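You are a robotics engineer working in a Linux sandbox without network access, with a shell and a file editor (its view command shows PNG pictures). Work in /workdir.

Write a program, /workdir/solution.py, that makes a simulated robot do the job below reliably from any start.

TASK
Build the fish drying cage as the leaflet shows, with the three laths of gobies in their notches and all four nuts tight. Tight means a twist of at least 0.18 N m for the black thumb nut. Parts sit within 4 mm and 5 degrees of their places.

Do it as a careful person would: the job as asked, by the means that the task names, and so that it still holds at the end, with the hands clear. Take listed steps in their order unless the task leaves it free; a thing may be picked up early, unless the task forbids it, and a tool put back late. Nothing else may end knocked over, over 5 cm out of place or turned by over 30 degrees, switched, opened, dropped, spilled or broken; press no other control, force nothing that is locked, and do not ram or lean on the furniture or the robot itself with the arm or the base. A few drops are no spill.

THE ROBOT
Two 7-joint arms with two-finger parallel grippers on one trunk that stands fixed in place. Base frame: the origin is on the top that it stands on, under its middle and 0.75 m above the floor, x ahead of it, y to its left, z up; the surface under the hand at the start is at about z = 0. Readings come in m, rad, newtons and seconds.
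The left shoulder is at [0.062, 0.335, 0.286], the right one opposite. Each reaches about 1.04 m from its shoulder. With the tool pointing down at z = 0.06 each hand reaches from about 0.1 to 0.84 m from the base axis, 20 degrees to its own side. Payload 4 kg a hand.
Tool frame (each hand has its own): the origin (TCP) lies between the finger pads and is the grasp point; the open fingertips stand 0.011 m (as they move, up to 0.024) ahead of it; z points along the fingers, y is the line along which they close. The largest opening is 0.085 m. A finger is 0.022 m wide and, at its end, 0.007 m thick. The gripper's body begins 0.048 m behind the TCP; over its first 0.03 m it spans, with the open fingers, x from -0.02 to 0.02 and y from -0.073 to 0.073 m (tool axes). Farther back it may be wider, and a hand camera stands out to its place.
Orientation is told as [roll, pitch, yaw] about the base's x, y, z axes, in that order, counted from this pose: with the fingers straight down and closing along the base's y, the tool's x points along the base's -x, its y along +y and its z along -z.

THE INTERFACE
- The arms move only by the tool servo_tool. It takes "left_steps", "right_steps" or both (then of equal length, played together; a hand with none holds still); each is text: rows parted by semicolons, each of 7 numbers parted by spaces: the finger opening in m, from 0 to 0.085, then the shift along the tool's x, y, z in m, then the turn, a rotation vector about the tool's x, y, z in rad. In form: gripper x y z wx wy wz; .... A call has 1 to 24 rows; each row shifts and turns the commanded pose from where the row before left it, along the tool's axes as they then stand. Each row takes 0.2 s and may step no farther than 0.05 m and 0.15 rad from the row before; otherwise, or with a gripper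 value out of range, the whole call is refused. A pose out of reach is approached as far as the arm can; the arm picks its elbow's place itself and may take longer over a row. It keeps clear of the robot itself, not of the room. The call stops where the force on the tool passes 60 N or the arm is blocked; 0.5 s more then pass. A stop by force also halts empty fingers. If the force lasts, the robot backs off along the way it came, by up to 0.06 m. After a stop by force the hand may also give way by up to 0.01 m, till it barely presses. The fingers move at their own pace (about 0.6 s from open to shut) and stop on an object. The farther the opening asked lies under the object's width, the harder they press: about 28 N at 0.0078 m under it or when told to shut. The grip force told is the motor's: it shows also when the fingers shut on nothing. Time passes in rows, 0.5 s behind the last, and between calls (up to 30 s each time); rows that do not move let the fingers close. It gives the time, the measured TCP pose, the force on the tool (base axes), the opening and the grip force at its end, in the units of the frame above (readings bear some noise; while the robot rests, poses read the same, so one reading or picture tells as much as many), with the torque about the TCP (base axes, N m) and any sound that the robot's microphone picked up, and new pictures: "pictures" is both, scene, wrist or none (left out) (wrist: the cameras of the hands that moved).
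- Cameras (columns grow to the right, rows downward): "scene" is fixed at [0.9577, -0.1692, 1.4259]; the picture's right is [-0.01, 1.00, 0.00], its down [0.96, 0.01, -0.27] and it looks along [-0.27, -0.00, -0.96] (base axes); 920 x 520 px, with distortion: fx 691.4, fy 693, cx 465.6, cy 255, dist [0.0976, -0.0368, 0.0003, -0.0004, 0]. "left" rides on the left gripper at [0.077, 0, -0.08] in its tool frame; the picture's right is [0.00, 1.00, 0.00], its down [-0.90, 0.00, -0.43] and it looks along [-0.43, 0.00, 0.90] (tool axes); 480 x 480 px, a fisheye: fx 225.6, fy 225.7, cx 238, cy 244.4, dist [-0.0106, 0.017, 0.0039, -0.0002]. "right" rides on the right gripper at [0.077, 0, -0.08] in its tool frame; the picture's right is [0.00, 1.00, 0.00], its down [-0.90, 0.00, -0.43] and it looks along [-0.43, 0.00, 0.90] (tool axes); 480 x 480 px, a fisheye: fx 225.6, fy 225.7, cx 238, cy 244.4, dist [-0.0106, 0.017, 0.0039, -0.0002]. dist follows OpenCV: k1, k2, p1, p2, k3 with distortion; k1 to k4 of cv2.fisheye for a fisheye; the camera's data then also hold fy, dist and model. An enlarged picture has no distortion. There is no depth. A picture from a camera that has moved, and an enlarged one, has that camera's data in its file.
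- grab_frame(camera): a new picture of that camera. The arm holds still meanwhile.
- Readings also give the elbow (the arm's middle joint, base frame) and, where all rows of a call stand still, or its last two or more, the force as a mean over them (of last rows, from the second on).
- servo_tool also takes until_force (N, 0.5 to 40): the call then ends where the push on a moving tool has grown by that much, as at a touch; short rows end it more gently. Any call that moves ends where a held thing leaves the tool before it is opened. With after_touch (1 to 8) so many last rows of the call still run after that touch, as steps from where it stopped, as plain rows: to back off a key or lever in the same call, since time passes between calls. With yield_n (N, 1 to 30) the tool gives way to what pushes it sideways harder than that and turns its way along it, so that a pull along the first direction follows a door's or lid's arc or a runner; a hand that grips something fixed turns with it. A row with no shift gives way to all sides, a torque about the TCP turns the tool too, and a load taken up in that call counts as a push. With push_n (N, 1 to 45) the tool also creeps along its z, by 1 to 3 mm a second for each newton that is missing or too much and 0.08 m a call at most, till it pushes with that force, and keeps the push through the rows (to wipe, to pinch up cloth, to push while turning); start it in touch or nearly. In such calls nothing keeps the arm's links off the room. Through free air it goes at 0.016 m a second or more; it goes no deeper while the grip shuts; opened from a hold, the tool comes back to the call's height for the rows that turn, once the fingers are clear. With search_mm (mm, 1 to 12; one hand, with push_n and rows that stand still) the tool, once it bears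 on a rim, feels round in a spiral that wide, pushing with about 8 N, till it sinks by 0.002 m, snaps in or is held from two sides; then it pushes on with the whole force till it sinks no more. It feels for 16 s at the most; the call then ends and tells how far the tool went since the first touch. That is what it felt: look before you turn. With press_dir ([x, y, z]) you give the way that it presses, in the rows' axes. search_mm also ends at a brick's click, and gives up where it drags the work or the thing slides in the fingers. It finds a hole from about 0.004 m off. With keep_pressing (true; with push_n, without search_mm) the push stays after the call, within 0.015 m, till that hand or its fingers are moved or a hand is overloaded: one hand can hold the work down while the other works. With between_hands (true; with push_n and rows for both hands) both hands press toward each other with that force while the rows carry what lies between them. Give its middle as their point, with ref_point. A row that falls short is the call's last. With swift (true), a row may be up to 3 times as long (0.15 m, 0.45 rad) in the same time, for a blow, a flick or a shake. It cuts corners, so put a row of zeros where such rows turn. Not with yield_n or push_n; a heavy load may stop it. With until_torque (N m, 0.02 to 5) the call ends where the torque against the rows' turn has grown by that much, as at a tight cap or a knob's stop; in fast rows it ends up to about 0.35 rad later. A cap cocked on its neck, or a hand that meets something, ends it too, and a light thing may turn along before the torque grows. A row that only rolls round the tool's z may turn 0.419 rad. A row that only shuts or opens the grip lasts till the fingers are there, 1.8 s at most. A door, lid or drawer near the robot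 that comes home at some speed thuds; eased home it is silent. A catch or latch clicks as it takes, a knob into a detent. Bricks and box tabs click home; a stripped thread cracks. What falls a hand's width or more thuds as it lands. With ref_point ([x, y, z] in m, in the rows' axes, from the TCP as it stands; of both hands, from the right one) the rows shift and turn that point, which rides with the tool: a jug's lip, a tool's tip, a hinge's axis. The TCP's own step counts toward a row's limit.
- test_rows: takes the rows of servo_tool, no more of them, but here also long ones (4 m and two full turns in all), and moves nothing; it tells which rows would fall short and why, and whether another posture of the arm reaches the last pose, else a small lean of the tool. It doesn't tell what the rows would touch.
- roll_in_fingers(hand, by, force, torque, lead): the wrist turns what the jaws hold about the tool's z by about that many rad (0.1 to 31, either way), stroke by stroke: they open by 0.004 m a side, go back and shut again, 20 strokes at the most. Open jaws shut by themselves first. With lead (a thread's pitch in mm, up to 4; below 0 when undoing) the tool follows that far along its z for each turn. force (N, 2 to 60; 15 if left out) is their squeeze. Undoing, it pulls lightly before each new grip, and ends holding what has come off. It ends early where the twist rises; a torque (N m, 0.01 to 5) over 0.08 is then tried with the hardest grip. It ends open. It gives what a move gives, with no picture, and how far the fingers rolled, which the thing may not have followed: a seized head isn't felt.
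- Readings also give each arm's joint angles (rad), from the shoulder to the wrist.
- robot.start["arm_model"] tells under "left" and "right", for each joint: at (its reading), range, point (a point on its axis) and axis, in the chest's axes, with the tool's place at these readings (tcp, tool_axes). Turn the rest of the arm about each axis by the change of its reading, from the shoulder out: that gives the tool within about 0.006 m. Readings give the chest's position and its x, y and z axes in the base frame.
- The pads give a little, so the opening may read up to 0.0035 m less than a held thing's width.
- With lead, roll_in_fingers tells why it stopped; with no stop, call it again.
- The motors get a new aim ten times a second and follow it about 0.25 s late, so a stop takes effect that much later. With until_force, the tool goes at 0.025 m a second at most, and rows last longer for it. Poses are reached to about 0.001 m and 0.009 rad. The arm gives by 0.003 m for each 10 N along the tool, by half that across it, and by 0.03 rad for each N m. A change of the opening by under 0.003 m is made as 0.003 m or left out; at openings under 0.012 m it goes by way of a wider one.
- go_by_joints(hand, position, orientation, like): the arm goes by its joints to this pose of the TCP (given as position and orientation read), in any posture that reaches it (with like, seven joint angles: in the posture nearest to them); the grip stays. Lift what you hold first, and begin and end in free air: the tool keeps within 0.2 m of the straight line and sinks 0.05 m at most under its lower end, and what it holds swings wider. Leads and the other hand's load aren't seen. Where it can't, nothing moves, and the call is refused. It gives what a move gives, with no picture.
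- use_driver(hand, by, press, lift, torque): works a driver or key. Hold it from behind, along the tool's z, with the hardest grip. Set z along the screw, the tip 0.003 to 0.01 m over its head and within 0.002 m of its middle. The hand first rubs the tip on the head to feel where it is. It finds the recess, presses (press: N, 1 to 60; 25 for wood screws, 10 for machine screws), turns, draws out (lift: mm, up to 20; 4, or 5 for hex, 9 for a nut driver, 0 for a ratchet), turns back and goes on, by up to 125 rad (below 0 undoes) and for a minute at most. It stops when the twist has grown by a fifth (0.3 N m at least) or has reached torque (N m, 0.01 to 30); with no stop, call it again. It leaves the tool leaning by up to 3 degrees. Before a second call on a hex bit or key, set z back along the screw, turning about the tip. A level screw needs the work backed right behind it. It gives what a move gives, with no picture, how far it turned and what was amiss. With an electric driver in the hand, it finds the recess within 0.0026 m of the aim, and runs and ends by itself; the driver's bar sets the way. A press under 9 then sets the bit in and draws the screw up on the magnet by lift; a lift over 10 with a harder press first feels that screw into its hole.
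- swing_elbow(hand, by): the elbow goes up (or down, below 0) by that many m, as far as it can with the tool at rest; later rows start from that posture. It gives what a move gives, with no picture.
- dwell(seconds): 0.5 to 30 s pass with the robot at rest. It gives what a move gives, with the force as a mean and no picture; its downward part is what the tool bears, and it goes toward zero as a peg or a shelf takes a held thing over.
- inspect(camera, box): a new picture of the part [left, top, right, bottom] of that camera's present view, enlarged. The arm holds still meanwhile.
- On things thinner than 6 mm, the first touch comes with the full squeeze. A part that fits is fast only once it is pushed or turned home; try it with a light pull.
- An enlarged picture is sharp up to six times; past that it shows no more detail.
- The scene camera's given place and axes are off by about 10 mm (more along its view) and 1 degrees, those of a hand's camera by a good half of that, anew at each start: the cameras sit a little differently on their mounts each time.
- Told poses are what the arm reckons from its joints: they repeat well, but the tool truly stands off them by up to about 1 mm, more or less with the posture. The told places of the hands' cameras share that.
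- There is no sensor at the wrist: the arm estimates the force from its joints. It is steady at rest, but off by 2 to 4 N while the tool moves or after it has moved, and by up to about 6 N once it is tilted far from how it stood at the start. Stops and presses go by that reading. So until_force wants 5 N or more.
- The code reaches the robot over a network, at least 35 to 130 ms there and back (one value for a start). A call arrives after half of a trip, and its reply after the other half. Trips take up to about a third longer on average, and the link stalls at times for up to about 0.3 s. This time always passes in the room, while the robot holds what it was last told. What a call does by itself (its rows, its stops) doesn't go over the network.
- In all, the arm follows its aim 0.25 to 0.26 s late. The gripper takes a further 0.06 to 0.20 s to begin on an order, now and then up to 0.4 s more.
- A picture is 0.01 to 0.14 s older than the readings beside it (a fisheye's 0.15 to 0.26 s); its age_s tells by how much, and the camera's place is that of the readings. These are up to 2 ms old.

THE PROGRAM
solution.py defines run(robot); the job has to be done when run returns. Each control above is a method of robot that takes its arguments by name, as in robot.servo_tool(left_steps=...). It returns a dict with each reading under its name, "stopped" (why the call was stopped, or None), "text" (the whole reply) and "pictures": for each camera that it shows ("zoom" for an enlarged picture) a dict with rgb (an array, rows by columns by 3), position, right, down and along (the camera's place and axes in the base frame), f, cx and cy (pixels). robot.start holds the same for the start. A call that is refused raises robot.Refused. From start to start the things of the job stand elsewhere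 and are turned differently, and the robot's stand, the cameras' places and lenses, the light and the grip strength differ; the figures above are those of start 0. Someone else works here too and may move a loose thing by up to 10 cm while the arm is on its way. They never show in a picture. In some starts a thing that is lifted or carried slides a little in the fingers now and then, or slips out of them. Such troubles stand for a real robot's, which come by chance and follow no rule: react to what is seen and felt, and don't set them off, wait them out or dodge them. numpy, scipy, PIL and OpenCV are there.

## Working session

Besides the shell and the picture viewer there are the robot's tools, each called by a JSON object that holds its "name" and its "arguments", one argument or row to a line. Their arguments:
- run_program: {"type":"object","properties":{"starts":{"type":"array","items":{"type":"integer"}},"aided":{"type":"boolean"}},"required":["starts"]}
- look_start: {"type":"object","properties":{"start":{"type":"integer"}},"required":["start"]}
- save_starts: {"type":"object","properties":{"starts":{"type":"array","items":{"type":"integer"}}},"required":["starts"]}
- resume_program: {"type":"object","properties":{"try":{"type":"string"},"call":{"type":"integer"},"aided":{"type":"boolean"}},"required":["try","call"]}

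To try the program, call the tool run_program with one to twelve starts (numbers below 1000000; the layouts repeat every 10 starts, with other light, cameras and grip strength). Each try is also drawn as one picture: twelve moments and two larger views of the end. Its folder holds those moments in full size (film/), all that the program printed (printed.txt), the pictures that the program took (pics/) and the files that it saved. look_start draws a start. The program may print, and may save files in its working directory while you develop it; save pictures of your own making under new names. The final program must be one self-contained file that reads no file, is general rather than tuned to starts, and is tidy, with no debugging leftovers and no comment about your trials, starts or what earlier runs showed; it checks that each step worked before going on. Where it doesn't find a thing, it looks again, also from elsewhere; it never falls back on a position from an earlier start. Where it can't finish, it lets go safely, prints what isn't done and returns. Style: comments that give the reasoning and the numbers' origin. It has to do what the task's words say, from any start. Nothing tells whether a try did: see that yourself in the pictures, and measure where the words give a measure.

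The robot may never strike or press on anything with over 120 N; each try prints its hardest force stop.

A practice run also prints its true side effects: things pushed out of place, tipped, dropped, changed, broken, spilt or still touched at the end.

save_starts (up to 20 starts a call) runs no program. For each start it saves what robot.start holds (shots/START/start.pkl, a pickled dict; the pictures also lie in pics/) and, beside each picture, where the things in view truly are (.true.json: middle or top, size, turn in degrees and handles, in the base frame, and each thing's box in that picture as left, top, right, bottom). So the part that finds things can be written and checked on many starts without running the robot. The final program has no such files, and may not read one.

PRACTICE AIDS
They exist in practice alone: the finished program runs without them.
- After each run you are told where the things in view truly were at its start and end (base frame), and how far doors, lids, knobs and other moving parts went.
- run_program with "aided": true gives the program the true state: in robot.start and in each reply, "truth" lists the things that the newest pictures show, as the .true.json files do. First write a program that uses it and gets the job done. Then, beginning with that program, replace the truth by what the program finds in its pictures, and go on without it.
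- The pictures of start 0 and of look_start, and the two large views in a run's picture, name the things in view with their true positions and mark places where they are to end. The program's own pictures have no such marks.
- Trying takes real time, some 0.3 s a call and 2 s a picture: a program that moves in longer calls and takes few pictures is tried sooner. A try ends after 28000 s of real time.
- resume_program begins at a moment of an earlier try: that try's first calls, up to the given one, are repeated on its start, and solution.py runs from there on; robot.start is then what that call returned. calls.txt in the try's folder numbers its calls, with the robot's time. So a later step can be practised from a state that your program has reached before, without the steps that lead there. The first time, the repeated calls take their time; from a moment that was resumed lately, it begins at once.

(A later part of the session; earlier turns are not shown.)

```bash
cd /workdir && ls && cat build.sh && wc -l src/* && cat src/10_head.py src/20_shapes.py
```

```text
build.sh
dev
pics
runs
shots
solution.py
src
start0
#!/bin/bash
# usage: build.sh [dev/experiment.py]   (no argument: the clean program)
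cd /workdir
cat src/*.py > dev/sol.py
if [ -n "$1" ]; then cat src/*.py dev/hook.py "$@" > solution.py; else cat src/*.py > solution.py; fi
python3 -c "import ast;ast.parse(open('/workdir/solution.py').read())" && wc -l solution.py
   73 src/10_head.py
  207 src/20_shapes.py
  212 src/30_vision.py
  152 src/40_search.py
  167 src/50_arms.py
   75 src/60_bench.py
   83 src/70_plan.py
  219 src/80_job.py
 1188 total
"""Builds the fish drying cage with two arms, guided by the hand cameras."""
import itertools

import cv2
import numpy as np
from scipy.ndimage import gaussian_filter1d, maximum_filter1d
from scipy.optimize import linear_sum_assignment
from scipy.spatial.transform import Rotation

MM = 1e-3
PI = np.pi
np.set_printoptions(precision=1, suppress=True, linewidth=200)  # DEBUG
NOTES = []  # DEBUG
def note(*a): NOTES.append(" ".join(str(x) for x in a))  # DEBUG


# ---------------------------------------------------------------- rigid motions (4 x 4 matrices)

def frame(position=(0, 0, 0), axes=None):
    T = np.eye(4)
    T[:3, 3] = position
    if axes is not None:
        T[:3, :3] = axes
    return T


def shift(x=0.0, y=0.0, z=0.0):
    return frame((x, y, z))


def turn(x=0.0, y=0.0, z=0.0):
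    return frame(axes=Rotation.from_rotvec([x, y, z]).as_matrix())


def twist(v):
    """A shift (first three numbers) and a rotation vector (last three) as one motion."""
    return shift(*v[:3]) @ turn(*v[3:])


def untwist(T):
    return np.r_[T[:3, 3], Rotation.from_matrix(T[:3, :3]).as_rotvec()]


def inverse(T):
    return frame(-T[:3, :3].T @ T[:3, 3], T[:3, :3].T)


def apply(T, points):
    return np.asarray(points) @ T[:3, :3].T + T[:3, 3]


def unit(v):
    return v / (np.linalg.norm(v, axis=-1, keepdims=True) + 1e-12)


def wrap(angle):
    return (angle + PI) % (2 * PI) - PI


def heading(T):
    """The direction of a frame's x axis seen from above."""
    return np.arctan2(T[1, 0], T[0, 0])


DOWN = turn(y=PI)  # the tool's axes at orientation [0, 0, 0]: fingers straight down


def looking_down(x, y, z, yaw):
    return shift(x, y, z) @ turn(z=yaw) @ DOWN


def raised(T, height):
    return shift(z=height) @ T


# ---------------------------------------------------------------- the kit's parts
# Sizes are in mm, measured by triangulation in enlarged pictures of the parts. A part's origin is the
# middle of the face that it rests on, its x runs along its length and its z points up.

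class Shape:
    """Edges that a picture can show (sampled every mm), and boxes that hide or block what is behind them."""

    def __init__(self):
        self.boxes, self.rows = [], []

    def edge(self, points, tangent, face_a, face_b, radius):
        """An edge between two faces (given by their outward normals), rounded with a radius."""
        count = len(points)
        columns = [np.broadcast_to(v, (count, 3)) for v in (points, tangent, face_a, face_b)]
        self.rows.append(np.c_[(*columns, np.full(count, radius), np.full(count, len(self.rows)), np.arange(count))])

    def line(self, start, end, face_a, face_b, radius):
        length = np.linalg.norm(end - start)
        along = np.arange(0.8 + radius, length - 0.8 - radius, 1.0)[:, None]
        self.edge(start + along * (end - start) / length, (end - start) / length, face_a, face_b, radius)

    def ring(self, centre, diameter, hole=False, radius=0.0, up=1):
        angle = np.linspace(0, 2 * PI, max(20, int(PI * diameter)), endpoint=False)
        out = np.c_[np.cos(angle), np.sin(angle), 0 * angle]
        self.edge(centre + out * diameter / 2, np.cross([0, 0, 1], out), [0, 0, up], -out if hole else out, radius)

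    def rod(self, x, y, low, high, diameter):
        """A round bar has no faces: it is an edge rounded with its own radius, once for each flank."""
        for way in (1, -1):
            self.edge([(x, y, z) for z in np.arange(low, high)], [0, 0, way], [0, 0, 0], [0, 0, 0], diameter / 2)

    def prism(self, outline, low, high, radius=0.4, axes=(0, 1, 2), hole=False, foot=True):
        """An outline (anticlockwise, in the first two of the axes) drawn out along the third axis."""
        def point(a, b, c):
            return np.array([a, b, c], float)[np.argsort(axes)]

        corners = np.array(outline, float)
        sides = unit(np.roll(corners, -1, 0) - corners)
        sign = -1 if hole else 1
        normals = [point(sign * s[1], -sign * s[0], 0) for s in sides]
        for i, (a, b) in enumerate(zip(corners, np.roll(corners, -1, 0))):
            self.line(point(*a, high), point(*b, high), point(0, 0, 1), normals[i], radius)
            if foot:
                self.line(point(*a, low), point(*b, low), point(0, 0, -1), normals[i], radius)
            if sign * (sides[i - 1, 0] * sides[i, 1] - sides[i - 1, 1] * sides[i, 0]) > 0:
                self.line(point(*a, low), point(*a, high), normals[i - 1], normals[i], radius)

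    def box(self, a, b):
        self.boxes.append([np.minimum(a, b), np.maximum(a, b)])

    def block(self, length, width, low, high, radius=0.4, foot=True):
        x, y = length / 2, width / 2
        self.box((-x, -y, low), (x, y, high))
        self.prism([(-x, -y), (x, -y), (x, y), (-x, y)], low, high, radius, foot=foot)

    def finish(self):
        table = np.vstack(self.rows) if self.rows else np.zeros((0, 15))
        self.points, self.radius = table[:, 0:3] * MM, table[:, 12] * MM
        self.tangent, self.face_a, self.face_b = table[:, 3:6], table[:, 6:9], table[:, 9:12]
        self.edge_id, self.rank = table[:, 13].astype(int), table[:, 14].astype(int)
        self.boxes = np.array(self.boxes, float) * MM
        low, high = self.boxes[:, 0].min(0), self.boxes[:, 1].max(0)
        self.corners = np.array(list(itertools.product(*zip(low, high))))
        self.middle, self.reach = (low + high) / 2, np.linalg.norm(high - low) / 2
        return self


CORNERS = [(100, 65), (-100, 65), (-100, -65), (100, -65)]  # the rods, from the base's middle
BOARD, ROD_TIP = 20, 158  # the base's thickness, and how far the rods stand above it
POST_HEIGHT, PANEL_HEIGHT, ROOF_THICKNESS, NUT_HEIGHT = 135, 133, 8, 16
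NOTCHES, NOTCH_WIDTH, NOTCH_DEPTH = (55, 0, -55), 10.6, 9
RACK_HEIGHT = 107  # the laths' rack above the mat


def base_shape():
    """Its origin is the middle of the board's top, which the cage stands on."""
    s = Shape()
    s.block(244, 174, -BOARD, 0, radius=1.5)
    for x, y in CORNERS:
        # Near the board the steel mirrors the wood and shows no edge.
        s.rod(x, y, 25, ROD_TIP - 3, 6)
        s.box((x - 2.2, y - 2.2, 0), (x + 2.2, y + 2.2, ROD_TIP))
    return s.finish()


def post_shape():
    """24 mm square with a 7.4 mm bore; the grooves, 7.4 mm wide and 6 mm deep, face +x and +y."""
    s = Shape()
    a, g, d, h = 12, 3.7, 6, POST_HEIGHT
    s.prism([(-a, -a), (a, -a), (a, -g), (d, -g), (d, g), (a, g), (a, a), (g, a), (g, d), (-g, d), (-g, a), (-a, a)], 0, h)
    s.ring((0, 0, h), 7.4, hole=True)
    s.ring((0, 0, 0), 7.4, hole=True, up=-1)
    for low, high in (((-a, -a), (d, d)), ((d, -a), (a, -g)), ((-a, d), (-g, a)), ((g, g), (a, a))):
        s.box((*low, 0), (*high, h))
    return s.finish()


def panel_shape(length, notches):
    """A frame of 16 mm bars, 6 mm thick; a long panel's top bar is higher by the depth of its notches."""
    s = Shape()
    a, h, bar, t = length / 2, PANEL_HEIGHT, 16, 3
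    floor = h - NOTCH_DEPTH if notches else h
    steps = [a] + [x + way * NOTCH_WIDTH / 2 for x in notches for way in (1, -1)] + [-a]
    top = [(a, h)]
    for right, left in zip(steps[1:-1:2], steps[2:-1:2]):
        top += [(right, h), (right, floor), (left, floor), (left, h)]
    s.prism([(-a, 0), (a, 0), *top, (-a, h)], -t, t, axes=(0, 2, 1))
    s.prism([(bar - a, bar), (a - bar, bar), (a - bar, floor - bar), (bar - a, floor - bar)], -t, t, axes=(0, 2, 1), hole=True)
    for right, left in zip(steps[::2], steps[1::2]):
        s.box((left, -t, floor - bar), (right, t, h))
    for low, high in (((-a, floor - bar), (a, floor)), ((-a, 0), (a, bar)), ((-a, 0), (bar - a, floor)), ((a - bar, 0), (a, floor))):
        s.box((low[0], -t, low[1]), (high[0], t, high[1]))
    s.box((-a, -0.5, 0), (a, 0.5, floor))  # the gauze: edges behind it are not trusted
    return s.finish()


def lath_shape():
    """An 8 mm square bar; a shorter one under it fits between the long panels and carries four fish."""
    s = Shape()
    s.prism([(-60, -7), (60, -7), (60, 0), (73.8, 0), (73.8, 8), (-73.8, 8), (-73.8, 0), (-60, 0)], -4, 4, axes=(0, 2, 1))
    s.box((-74, -4, 0), (74, 4, 8))
    s.box((-60, -4, -7), (60, 4, 0))
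    for x in (-42, -15, 15, 42):
        s.box((x - 6, -11, -98), (x + 6, 11, -15))
    return s.finish()


def roof_shape():
    s = Shape()
    s.block(244, 174, 0, ROOF_THICKNESS, radius=0.1)
    s.block(69, 15.6, ROOF_THICKNESS, 33, radius=2.5, foot=False)
    for x, y in CORNERS:
        s.ring((x, y, ROOF_THICKNESS), 9, hole=True)
    return s.finish()


def nut_shape():
    """A knurled head, 28 mm over its ribs, on a hub that goes down."""
    s = Shape()
    s.ring((0, 0, NUT_HEIGHT), 27.6, radius=1.2)
    s.ring((0, 0, 4.5), 27.6, radius=0.6, up=-1)
    s.ring((0, 0, 0), 16.8, radius=0.3, up=-1)
    for z, up in ((NUT_HEIGHT, 1), (0, -1)):
        s.ring((0, 0, z), 6.6, hole=True, up=up)
    for x, y in ((13, 4.5), (11.4, 7.6), (9.7, 9.7), (7.6, 11.4), (4.5, 13)):
        s.box((-x, -y, 4.5), (x, y, NUT_HEIGHT))
        s.box((-0.6 * x, -0.6 * y, 0), (0.6 * x, 0.6 * y, 5.5))
    return s.finish()


def fingertip(opening):
    """How far the tips stand ahead of the TCP: they swing on 57 mm links, from 11 mm (open) to 24 mm."""
    return min(24 * MM, np.sqrt(0.057 ** 2 - (opening / 2 - 4.8 * MM) ** 2) - 31.8 * MM)


def gripper_shape(opening, with_camera=False):
    """The hand in its tool frame. Only the wide-open pads get edges: there they always stand alike."""
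    s = Shape()
    d, tip = opening / 2 / MM, fingertip(opening) / MM
    for way in (1, -1):
        s.box((-11.5, way * (d - 0.3), tip - 38), (11.5, way * (d + 7.5), tip + 0.5))
        s.box((-8, way * (d + 7), tip - 38), (8, way * (d + 12), tip - 5))
        s.box((-20, way * max(d - 7, 1), tip - 60), (20, way * (d + 33), tip - 36))
        s.box((-20, way * max(d / 2 - 6, 1), -85), (20, way * (d / 2 + 50), tip - 50))
        if d > 42:
            # The pad's face is 22 by 37.3 mm with 5 mm corners; a pale strip runs 1.4 to 6.5 mm behind it.
            x, y, z = np.eye(3)
            s.line(-11 * x + way * d * y - 26 * z, -11 * x + way * d * y + 6 * z, -x, -way * y, 0)
            s.line(-6 * x + way * d * y + 11 * z, 6 * x + way * d * y + 11 * z, z, -way * y, 0)
            s.line(11 * x + way * (d + 1.4) * y - 26 * z, 11 * x + way * (d + 1.4) * y + 5 * z, x, x, 0)
            s.line(11 * x + way * (d + 6.5) * y - 26 * z, 11 * x + way * (d + 6.5) * y + 5 * z, x, x, 0)
            s.line(11 * x + way * (d + 1.4) * y - 26.3 * z, 11 * x + way * (d + 6.5) * y - 26.3 * z, x, x, 0)
    s.box((-22, -40, -80), (22, 40, -47))
    s.box((-55, -55, -320), (55, 55, -80))
    if with_camera:
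        s.box((20, -25, -110), (100, 25, -60))
    return s.finish()


SHAPES = {"base": base_shape(), "post": post_shape(), "short panel": panel_shape(116, ()),
          "long panel": panel_shape(186, NOTCHES), "lath": lath_shape(), "roof": roof_shape(),
          "nut": nut_shape()}


class Body:
    """A thing with a pose in its parent's frame: a hand or the base, or (None) the robot's base frame."""

    def __init__(self, kind, pose, parent=None, shape=None):
        self.kind, self.pose, self.parent = kind, pose, parent
        self.shape = shape or SHAPES.get(kind)

    def chain(self, view=None):
        """The frames from the robot's base to this one; with a view, the hands as they stood for it."""
        link = view.hands.get(self, self) if view else self
        return (self.parent.chain(view) if self.parent else []) + [link]

    def place(self, view=None):
        T = np.eye(4)
        for link in self.chain(view):
            T = T @ link.pose
        return T

    def attach(self, parent):
        T = self.place()
        self.parent, self.pose = parent, inverse(parent.place()) @ T if parent else T
```

```bash
cd /workdir && cat src/30_vision.py src/40_search.py
```

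```text
# ---------------------------------------------------------------- pictures, and fitting shapes to them

# A hand camera's told place in its tool frame (task sheet; 0.445 rad is its tilt toward the fingers).
TOLD_MOUNT = shift(0.077, 0, -0.0797) @ turn(y=-0.4448) @ turn(z=PI / 2)


def camera_frame(picture):
    axes = np.array([picture["right"], picture["down"], picture["along"]], float).T
    return frame(picture["position"], Rotation.from_matrix(axes).as_matrix())


class View:
    """One picture, the camera that took it and where the hands stood at the time."""

    def __init__(self, picture, camera, hands):
        self.rgb = np.asarray(picture["rgb"])[..., :3].astype(np.float32)
        self.camera, self.hands = camera, hands
        self.focal = np.array([picture["f"], picture.get("fy", picture["f"])])
        self.centre = np.array([picture["cx"], picture["cy"]])
        self.fisheye = picture["dist"] if picture.get("model") == "fisheye" else None

    def eye(self):
        return self.camera.place(self)

    def project(self, points):
        """Pixels of points given in the base frame."""
        x, y, z = apply(inverse(self.eye()), np.atleast_2d(points)).T
        if self.fisheye is None:
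            scale = 1 / np.maximum(z, 1e-6)
        else:
            r = np.hypot(x, y) + 1e-12
            angle = np.arctan2(r, z)
            scale = angle * np.polyval([*self.fisheye[::-1], 1], angle ** 2) / r
        return self.centre + self.focal * np.c_[x, y] * scale[:, None]

    def inside(self, pixels, margin=5):
        height, width = self.rgb.shape[:2]
        ok = ((pixels > margin) & (pixels < (width - 1 - margin, height - 1 - margin))).all(1)
        if self.fisheye is not None:  # the lens lights a circle a little wider than the picture
            ok &= np.linalg.norm(pixels - self.centre, axis=1) < 0.51 * width - margin
        return ok

    def colours(self, pixels):
        pixels = pixels.astype(np.float32)
        return cv2.remap(self.rgb, pixels[..., 0], pixels[..., 1], cv2.INTER_LINEAR, borderMode=cv2.BORDER_REPLICATE)

    def hidden(self, points, bodies):
        """Which points have a box of one of the bodies between them and the camera."""
        eye = self.eye()[:3, 3]
        covered = np.zeros(len(points), bool)
        length = np.linalg.norm(points - eye, axis=1)
        for body in bodies:
            shape, to_body = body.chain(self)[-1].shape, inverse(body.place(self))
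            start, lens = apply(to_body, points), apply(to_body, eye)
            ray = unit(lens - start) + 1e-9
            near = np.flatnonzero(~covered & (np.linalg.norm(np.cross(shape.middle - start, ray), axis=1) < shape.reach))
            # The boxes are shrunk by 0.4 mm, so that a body does not hide its own edges.
            a = (shape.boxes[:, 0] + 0.4 * MM - start[near, None]) / ray[near, None]
            b = (shape.boxes[:, 1] - 0.4 * MM - start[near, None]) / ray[near, None]
            enter, leave = np.minimum(a, b).max(2), np.maximum(a, b).min(2)
            covered[near] = ((enter < leave) & (leave > 0.8 * MM) & (enter < length[near, None])).any(1)
        return covered


class Contour:
    """The visible edge points of one body in one view, and the picture's edge strength across each."""

    STEP = 0.5  # pixels between the readings across an edge

    def __init__(self, view, body, blockers):
        self.view, self.body = view, body
        shape, T, eye = body.chain(view)[-1].shape, body.place(view), view.eye()[:3, 3]
        core = shape.points - shape.radius[:, None] * (shape.face_a + shape.face_b)
        sight = unit(apply(inverse(T), eye) - core)
        facing = np.c_[(shape.face_a * sight).sum(1), (shape.face_b * sight).sum(1)]
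        # A rounded edge shows where the line of sight grazes it or, with both faces in view, in its middle.
        middle, grazed = unit(shape.face_a + shape.face_b), unit(np.cross(shape.tangent, sight))
        grazed[(grazed * middle).sum(1) < 0] *= -1
        crease = facing.min(1) > 0
        points = apply(T, core + shape.radius[:, None] * np.where(crease[:, None], middle, grazed))
        pixels = view.project(points)
        along = (view.project(points + 0.1 * MM * shape.tangent @ T[:3, :3].T) - pixels) * 10
        stride = np.ceil(3 / (np.linalg.norm(along, axis=1) + 0.01))  # one point in 3 pixels is enough
        keep = np.flatnonzero(((facing.max(1) > 0.05) | ~middle.any(1)) & view.inside(pixels) & (shape.rank % stride == 0))
        keep = keep[~view.hidden(points[keep], blockers)]
        self.points, self.pixels, self.crease = points[keep], pixels[keep], crease[keep]
        self.along = unit(along[keep])
        self.across = np.c_[self.along[:, 1], -self.along[:, 0]]
        # How many pixels an edge moves across itself for each metre that it moves along x, y and z.
        self.gain = np.array([((view.project(self.points + 0.1 * MM * axis) - self.pixels) * self.across).sum(1)
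                              for axis in np.eye(3)]).T / (0.1 * MM)
        self.scale = np.linalg.norm(self.gain, axis=1)
        # The points of one edge share their error (shading, blur), so an edge counts as 8 points at most;
        # a crease between two faces of one colour is less sure than an outline.
        crowd = np.bincount(shape.edge_id[keep], minlength=1)[shape.edge_id[keep]]
        self.weight = np.minimum(1, 8 / np.maximum(crowd, 1)) * np.where(self.crease, 0.3, 1.0)

    def __len__(self):
        return len(self.points)

    def strength(self, span):
        """Offsets across the edges (pixels), and the colour gradient there (grey levels a pixel)."""
        offsets = np.arange(-np.ceil(span) - 3, np.ceil(span) + 3.1, self.STEP)
        track = self.pixels[:, None] + offsets[:, None] * self.across[:, None]
        colours = sum(self.view.colours(track + k * self.along[:, None]) for k in (-2, -1, 0, 1, 2)) / 5
        gradient = gaussian_filter1d(colours, 0.9 / self.STEP, axis=1, order=1, mode="nearest") / self.STEP
        return offsets, np.linalg.norm(gradient, axis=2)

    def nearest_edges(self, doubt):
        """For each point the likeliest edge within about doubt (m): its offset in pixels and its strength."""
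        spread = np.clip(doubt * self.scale, 0.9, 25)
        offsets, g = self.strength(2.5 * spread.max())
        before, here, after = g[:, 2:-4], g[:, 3:-3], g[:, 4:-2]
        odds = (here >= before) * (here > after) * np.sqrt(here) * np.exp(-0.5 * (offsets[3:-3] / spread[:, None]) ** 2)
        i, j = np.arange(len(g)), odds.argmax(1)
        bend = np.minimum(before[i, j] - 2 * here[i, j] + after[i, j], -1e-6)
        offset = offsets[3:-3][j] + self.STEP * 0.5 * (before[i, j] - after[i, j]) / bend
        return offset, here[i, j] * (odds[i, j] > 0.05)

    def sensitivity(self, link):
        """Pixels across each edge for a small shift and turn of one frame, along and about its own axes."""
        for owner, sign in ((self.body, 1), (self.view.camera, -1)):
            T = np.eye(4)
            for part in owner.chain(self.view):
                T = T @ part.pose
                if part is link:
                    yield sign * np.c_[self.gain @ T[:3, :3], np.cross(self.points - T[:3, 3], self.gain) @ T[:3, :3]]

    def jacobian(self, links):
        return np.hstack([sum(self.sensitivity(link), np.zeros((len(self), 6))) for link in links])


FAINT = 2.5  # grey levels a pixel; grain and soft shadows stay below this


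def contours(views, bodies, blockers):
    found = (Contour(view, body, blockers) for view in views for body in bodies)
    return [c for c in found if len(c) > 3]


def fit(views, bodies, freedom, blockers, doubts=(1.0, 0.5, 0.3)):
    """Moves frames until the bodies' edges lie on the pictures' edges.

    freedom gives for each frame how far it may be off (mm and mrad, along and about its own axes); doubts
    (mm) is how far from their expected place edges are sought, round by round.
    """
    links = list(freedom)
    first = [link.pose for link in links]
    stiffness = 1 / (np.concatenate([freedom[link] for link in links]) * MM + 1e-7) ** 2
    for doubt in doubts:
        rows = []
        for c in contours(views, bodies, blockers):
            offset, strength = c.nearest_edges(doubt * MM)
            # An edge is good to half a pixel and a shape to 0.15 mm.
            error = np.hypot(0.5, max(0.15, 0.3 * doubt) * MM * c.scale)
            weight = c.weight * np.clip(strength / FAINT - 1, 0, 1)
            rows.append(np.c_[c.jacobian(links) / error[:, None], offset / error, weight])
        if not rows:
            return
        table = np.vstack(rows)
        J, offset, weight = table[:, :-2], table[:, -2], table[:, -1]
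        moved = np.concatenate([untwist(inverse(a) @ link.pose) for a, link in zip(first, links)])
        step = np.zeros(len(moved))
        for tolerance in (3, 2, 1.5, 1, 1, 1):  # reweighting lets wrong matches drop out
            w = weight / (1 + ((offset - J @ step) / tolerance) ** 2)
            step = np.linalg.solve(J.T @ (w[:, None] * J) + np.diag(stiffness), J.T @ (w * offset) - stiffness * moved)
        for link, part in zip(links, step.reshape(-1, 6)):
            link.pose = link.pose @ twist(part)


def sweep(views, bodies, link, spans, blockers, step=0.7):
    """Tries a whole grid of poses of one frame and takes the best: it can't be caught by a nearby wrong edge.

    spans (mm and mrad) bound the grid, and step (mm) is about how far the edges move from one try to the next.
    """
    found = contours(views, bodies, blockers)
    if not found:
        return
    J = np.vstack([c.jacobian([link]) for c in found])
    scale = np.concatenate([c.scale for c in found])
    weight = np.concatenate([np.sqrt(c.weight) for c in found])
    spans = np.array(spans) * MM
    travel = spans * np.percentile(np.abs(J) / scale[:, None], 85, axis=0)
    counts = np.minimum(np.ceil(travel / (step * MM)), 16).astype(int)
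    grid = np.array(list(itertools.product(*(np.arange(-n, n + 1) * s / max(n, 1) for n, s in zip(counts, spans)))))
    reach = min((np.abs(J) @ spans).max(), 150)
    tables = []
    for c in found:
        g = np.clip(c.strength(reach)[1] / FAINT - 1, 0, 3) / 3
        g = maximum_filter1d(g, max(1, int(step * MM * np.median(c.scale) / c.STEP)), axis=1)
        tables.append(g - gaussian_filter1d(g, 4 * MM * np.median(c.scale) / c.STEP, axis=1))  # no gain from clutter
    table = np.vstack(tables)
    some = np.arange(0, len(J), int(np.ceil(len(J) / 600)))
    middle, scores = table.shape[1] // 2, []
    for chunk in np.array_split(grid, len(grid) // 2000 + 1):
        index = np.clip(np.rint(chunk @ J[some].T / Contour.STEP) + middle, 0, 2 * middle).astype(int)
        scores.append(table[some, index] @ weight[some])
    link.pose = link.pose @ twist(grid[np.concatenate(scores).argmax()])


def agreement(views, body, blockers):
    """The share of a body's visible outline that has an edge within 0.5 mm (or 1 pixel), and its point count."""
    hits = total = count = 0
    for c in contours(views, [body], blockers):
        offset, strength = c.nearest_edges(0.3 * MM)
        weight = np.sqrt(c.weight)
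        hits += weight @ ((np.abs(offset) < np.maximum(1.0, 0.5 * MM * c.scale)) & (strength > FAINT))
        total += weight.sum()
        count += len(c)
    return hits / max(total, 1e-9), count


# ---------------------------------------------------------------- finding parts

# Rough colours of the top faces as ranges of warmth, (red - blue) / (red + blue), and of brightness. The
# ranges are wide because every camera has its own cast; the edges tell the rest.
WOOD, PALE, BLACK = ((0.09, 1), (30, 255)), ((-0.25, 0.13), (100, 255)), ((-0.25, 0.22), (0, 130))
SYMMETRY = {"nut": 0, "post": 2 * PI}  # the turn after which a top face looks the same; else half a turn


def top_outline(kind, rest):
    """The edge points and directions of the largest face that looks up when the part rests in this pose."""
    shape = SHAPES[kind]
    points, tangent = apply(rest, shape.points), shape.tangent @ rest[:3, :3].T
    faces = [face @ rest[:3, :3].T for face in (shape.face_a, shape.face_b)]
    up = np.maximum(faces[0][:, 2], faces[1][:, 2]) > 0.9
    levels = np.rint(points[:, 2] / MM)
    values, counts = np.unique(levels[up], return_counts=True)
    level = values[counts >= 0.8 * counts.max()].max()
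    keep = up & (levels == level)
    inward = -np.where(faces[0][:, 2:] > 0.9, faces[1], faces[0])
    return points[keep], tangent[keep], inward[keep]


def edge_map(views, xs, ys, z, blockers):
    """The views' edges laid on a level plane and averaged: only edges that lie in that plane add up.

    An edge is a complex number of size up to 1 with twice the edge's angle, so that its sign plays no part.
    """
    def plane(every):
        x, y = np.meshgrid(xs[::every], ys[::every])
        return np.stack([x, y, 0 * x + z], -1)

    size, pitch = (len(xs), len(ys)), xs[1] - xs[0]
    total, weights = np.zeros(size[::-1], np.complex64), np.zeros(size[::-1], np.float32)
    fine, coarse = plane(1), plane(4)
    for view in views:
        spots, eye = coarse.reshape(-1, 3), view.eye()[:3, 3]
        steepness = np.clip(unit(eye - spots)[:, 2], 0, 1)
        weight = steepness ** 3 * (steepness > 0.5) * view.inside(view.project(spots)) * ~view.hidden(spots, blockers)
        weight = cv2.resize(cv2.erode(weight.reshape(coarse.shape[:2]).astype(np.float32), None), size)
        flat = np.log(view.colours(view.project(fine.reshape(-1, 3)).reshape(*size[::-1], 2)) + 20)
        flat = cv2.GaussianBlur(flat, None, 0.8)
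        gradient = cv2.Sobel(flat, -1, 1, 0) / 8 + 1j * cv2.Sobel(flat, -1, 0, 1) / 8
        # Steps of under about 10 % in brightness fade out.
        total += weight * (gradient ** 2).sum(2) / ((np.abs(gradient) ** 2).sum(2) + 0.06 ** 2)
        weights += weight
    return total / (weights + 0.3)


def proposals(views, kind, rest, area, count, blockers):
    """The poses within an area (low and high x, y) where the outline of a part's top matches best."""
    points, tangent, _ = top_outline(kind, rest)
    radius = np.linalg.norm(points[:, :2], axis=1).max()
    pitch = 3 * MM if kind in ("base", "roof") else 1.5 * MM if radius < 0.03 else 2 * MM
    border = int(radius / pitch) + 2
    xs, ys = (np.arange(low - border * pitch, high + border * pitch, pitch) for low, high in zip(*area))
    edges = edge_map(views, xs, ys, points[0, 2], blockers)
    planes = np.ascontiguousarray(edges.real), np.ascontiguousarray(edges.imag)
    some = np.linspace(0, len(points) - 1, 44).astype(int)
    places, normals = points[some, :2] @ (1, 1j) / pitch, -(tangent[some, :2] @ (1, 1j)) ** 2
    height, width = len(ys) - 2 * border, len(xs) - 2 * border
    best, best_yaw = np.full((height, width), -1, np.float32), np.zeros((height, width), np.float32)
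    period = SYMMETRY.get(kind, PI) if rest[2, 2] > 0.9 else 2 * PI
    for yaw in np.arange(0, period + 1e-6, 1.8 * pitch / radius):
        score = np.zeros_like(best)
        for place, normal in zip(np.round(places * np.exp(1j * yaw)), normals * np.exp(2j * yaw) / len(some)):
            row, column = border + int(place.imag), border + int(place.real)
            for part, share in zip(planes, (normal.real, normal.imag)):
                cv2.scaleAdd(part[row:row + height, column:column + width], float(share), score, score)
        best_yaw[score > best] = yaw
        best = np.maximum(best, score)
    found = []
    for _ in range(count):
        row, column = np.unravel_index(best.argmax(), best.shape)
        yaw = float(best_yaw[row, column])
        if best[row, column] > 0.2:  # a part scores 0.5 to 0.8, a bare top 0
            found.append(shift(xs[column + border], ys[row + border]) @ turn(z=yaw) @ rest)
        reach = np.ptp(points[:, :2], axis=0) / 2 / pitch + 5
        cv2.ellipse(best, (int(column), int(row)), tuple(int(r) for r in reach), np.degrees(yaw), 0, 360, -1, -1)
    return found


def looks_right(views, body, blockers):
    """Whether the face that looks up has the colour of that kind of part."""
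    T = body.place()
    points, _, inward = top_outline(body.kind, T)
    points = (points + 2.5 * MM * inward)[::5]
    colours = []
    for view in views:
        pixels = view.project(points)
        pixels = pixels[view.inside(pixels) & ~view.hidden(points, blockers)]
        if len(pixels):
            colours.append(view.colours(pixels[None])[0])
    if not colours:
        return False
    red, green, blue = np.vstack(colours).T
    measured = np.percentile((red - blue) / (red + blue + 1), 70), np.median(red + green + blue) / 3
    ranges = {"roof": PALE, "nut": BLACK}.get(body.kind, WOOD)
    return all(low <= value <= high for value, (low, high) in zip(measured, ranges))


def overlap(a, b, margin=0.0):
    """Whether any box of one body reaches into a box of the other, by the separating axis test."""
    T = inverse(a.place()) @ b.place()
    if np.linalg.norm(apply(T, b.shape.middle) - a.shape.middle) > a.shape.reach + b.shape.reach + margin:
        return False
    own, other = np.eye(3), T[:3, :3].T
    axes = np.vstack([own, other, np.cross(own[:, None], other[None]).reshape(-1, 3)])
    axes = unit(axes[np.linalg.norm(axes, axis=1) > 0.05])
    spread_a = np.ptp(a.shape.boxes, axis=1) / 2 @ np.abs(own @ axes.T)
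    spread_b = np.ptp(b.shape.boxes, axis=1) / 2 @ np.abs(other @ axes.T)
    apart = (a.shape.boxes.mean(1) @ axes.T)[:, None] - (apply(T, b.shape.boxes.mean(1)) @ axes.T)[None]
    return bool((np.abs(apart) < spread_a[:, None] + spread_b[None] + margin).all(2).any())


def play_of(body, slide, spin, lift=0.0, tilt=0.0):
    """Bounds for a resting part's pose along and about its own axes; a standing panel leans in its stand."""
    upright = np.abs(body.place()[2, :3]) > 0.7
    bounds = np.r_[np.where(upright, lift, slide), np.where(upright, spin * (body.kind != "nut"), tilt)]
    if "panel" in body.kind and upright[2]:
        bounds[[1, 3]] = 2 * slide, 110 * (lift == 0) + 20 * (lift > 0)
    return bounds


SURE = 0.62  # a part agrees with 0.7 to 0.95 of its outline where it is, and with under 0.6 elsewhere


def lay_on(views, body, blockers, slide):
    """Fits a resting part that is known to within slide (mm); returns how well it then agrees."""
    spin = min(slide / body.shape.reach, 100) if body.kind != "post" else 30 * slide
    sweep(views, [body], body, play_of(body, slide, spin), blockers, step=max(0.7, slide / 4))
    fit(views, [body], {body: play_of(body, slide, spin, 0.7, 3)}, blockers, (1.5, 1.0, 0.7, 0.5, 0.3))
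    share, count = agreement(views, body, blockers)
    return share * (count >= 15)


def find(views, kind, rest, area, count, known):
    """Up to count parts of a kind, best first, that stand clear of the known bodies."""
    hands = [body for body in known if body.kind == "hand"]
    rated = []
    for pose in proposals(views, kind, rest, area, count + 5, hands):
        body = Body(kind, pose)
        if looks_right(views, body, known) and not any(overlap(body, other, -2 * MM) for other in known):
            share = lay_on(views, body, known + [body], 5)
            note("     ", kind, body.pose[:3, 3] * 1e3, round(share, 2))  # DEBUG
            rated.append((share, body))
    found = []
    for share, body in sorted(rated, key=lambda entry: -entry[0]):
        if share > SURE and len(found) < count and not any(overlap(body, other, -1 * MM) for other in known + found):
            found.append(body)
    return found
```

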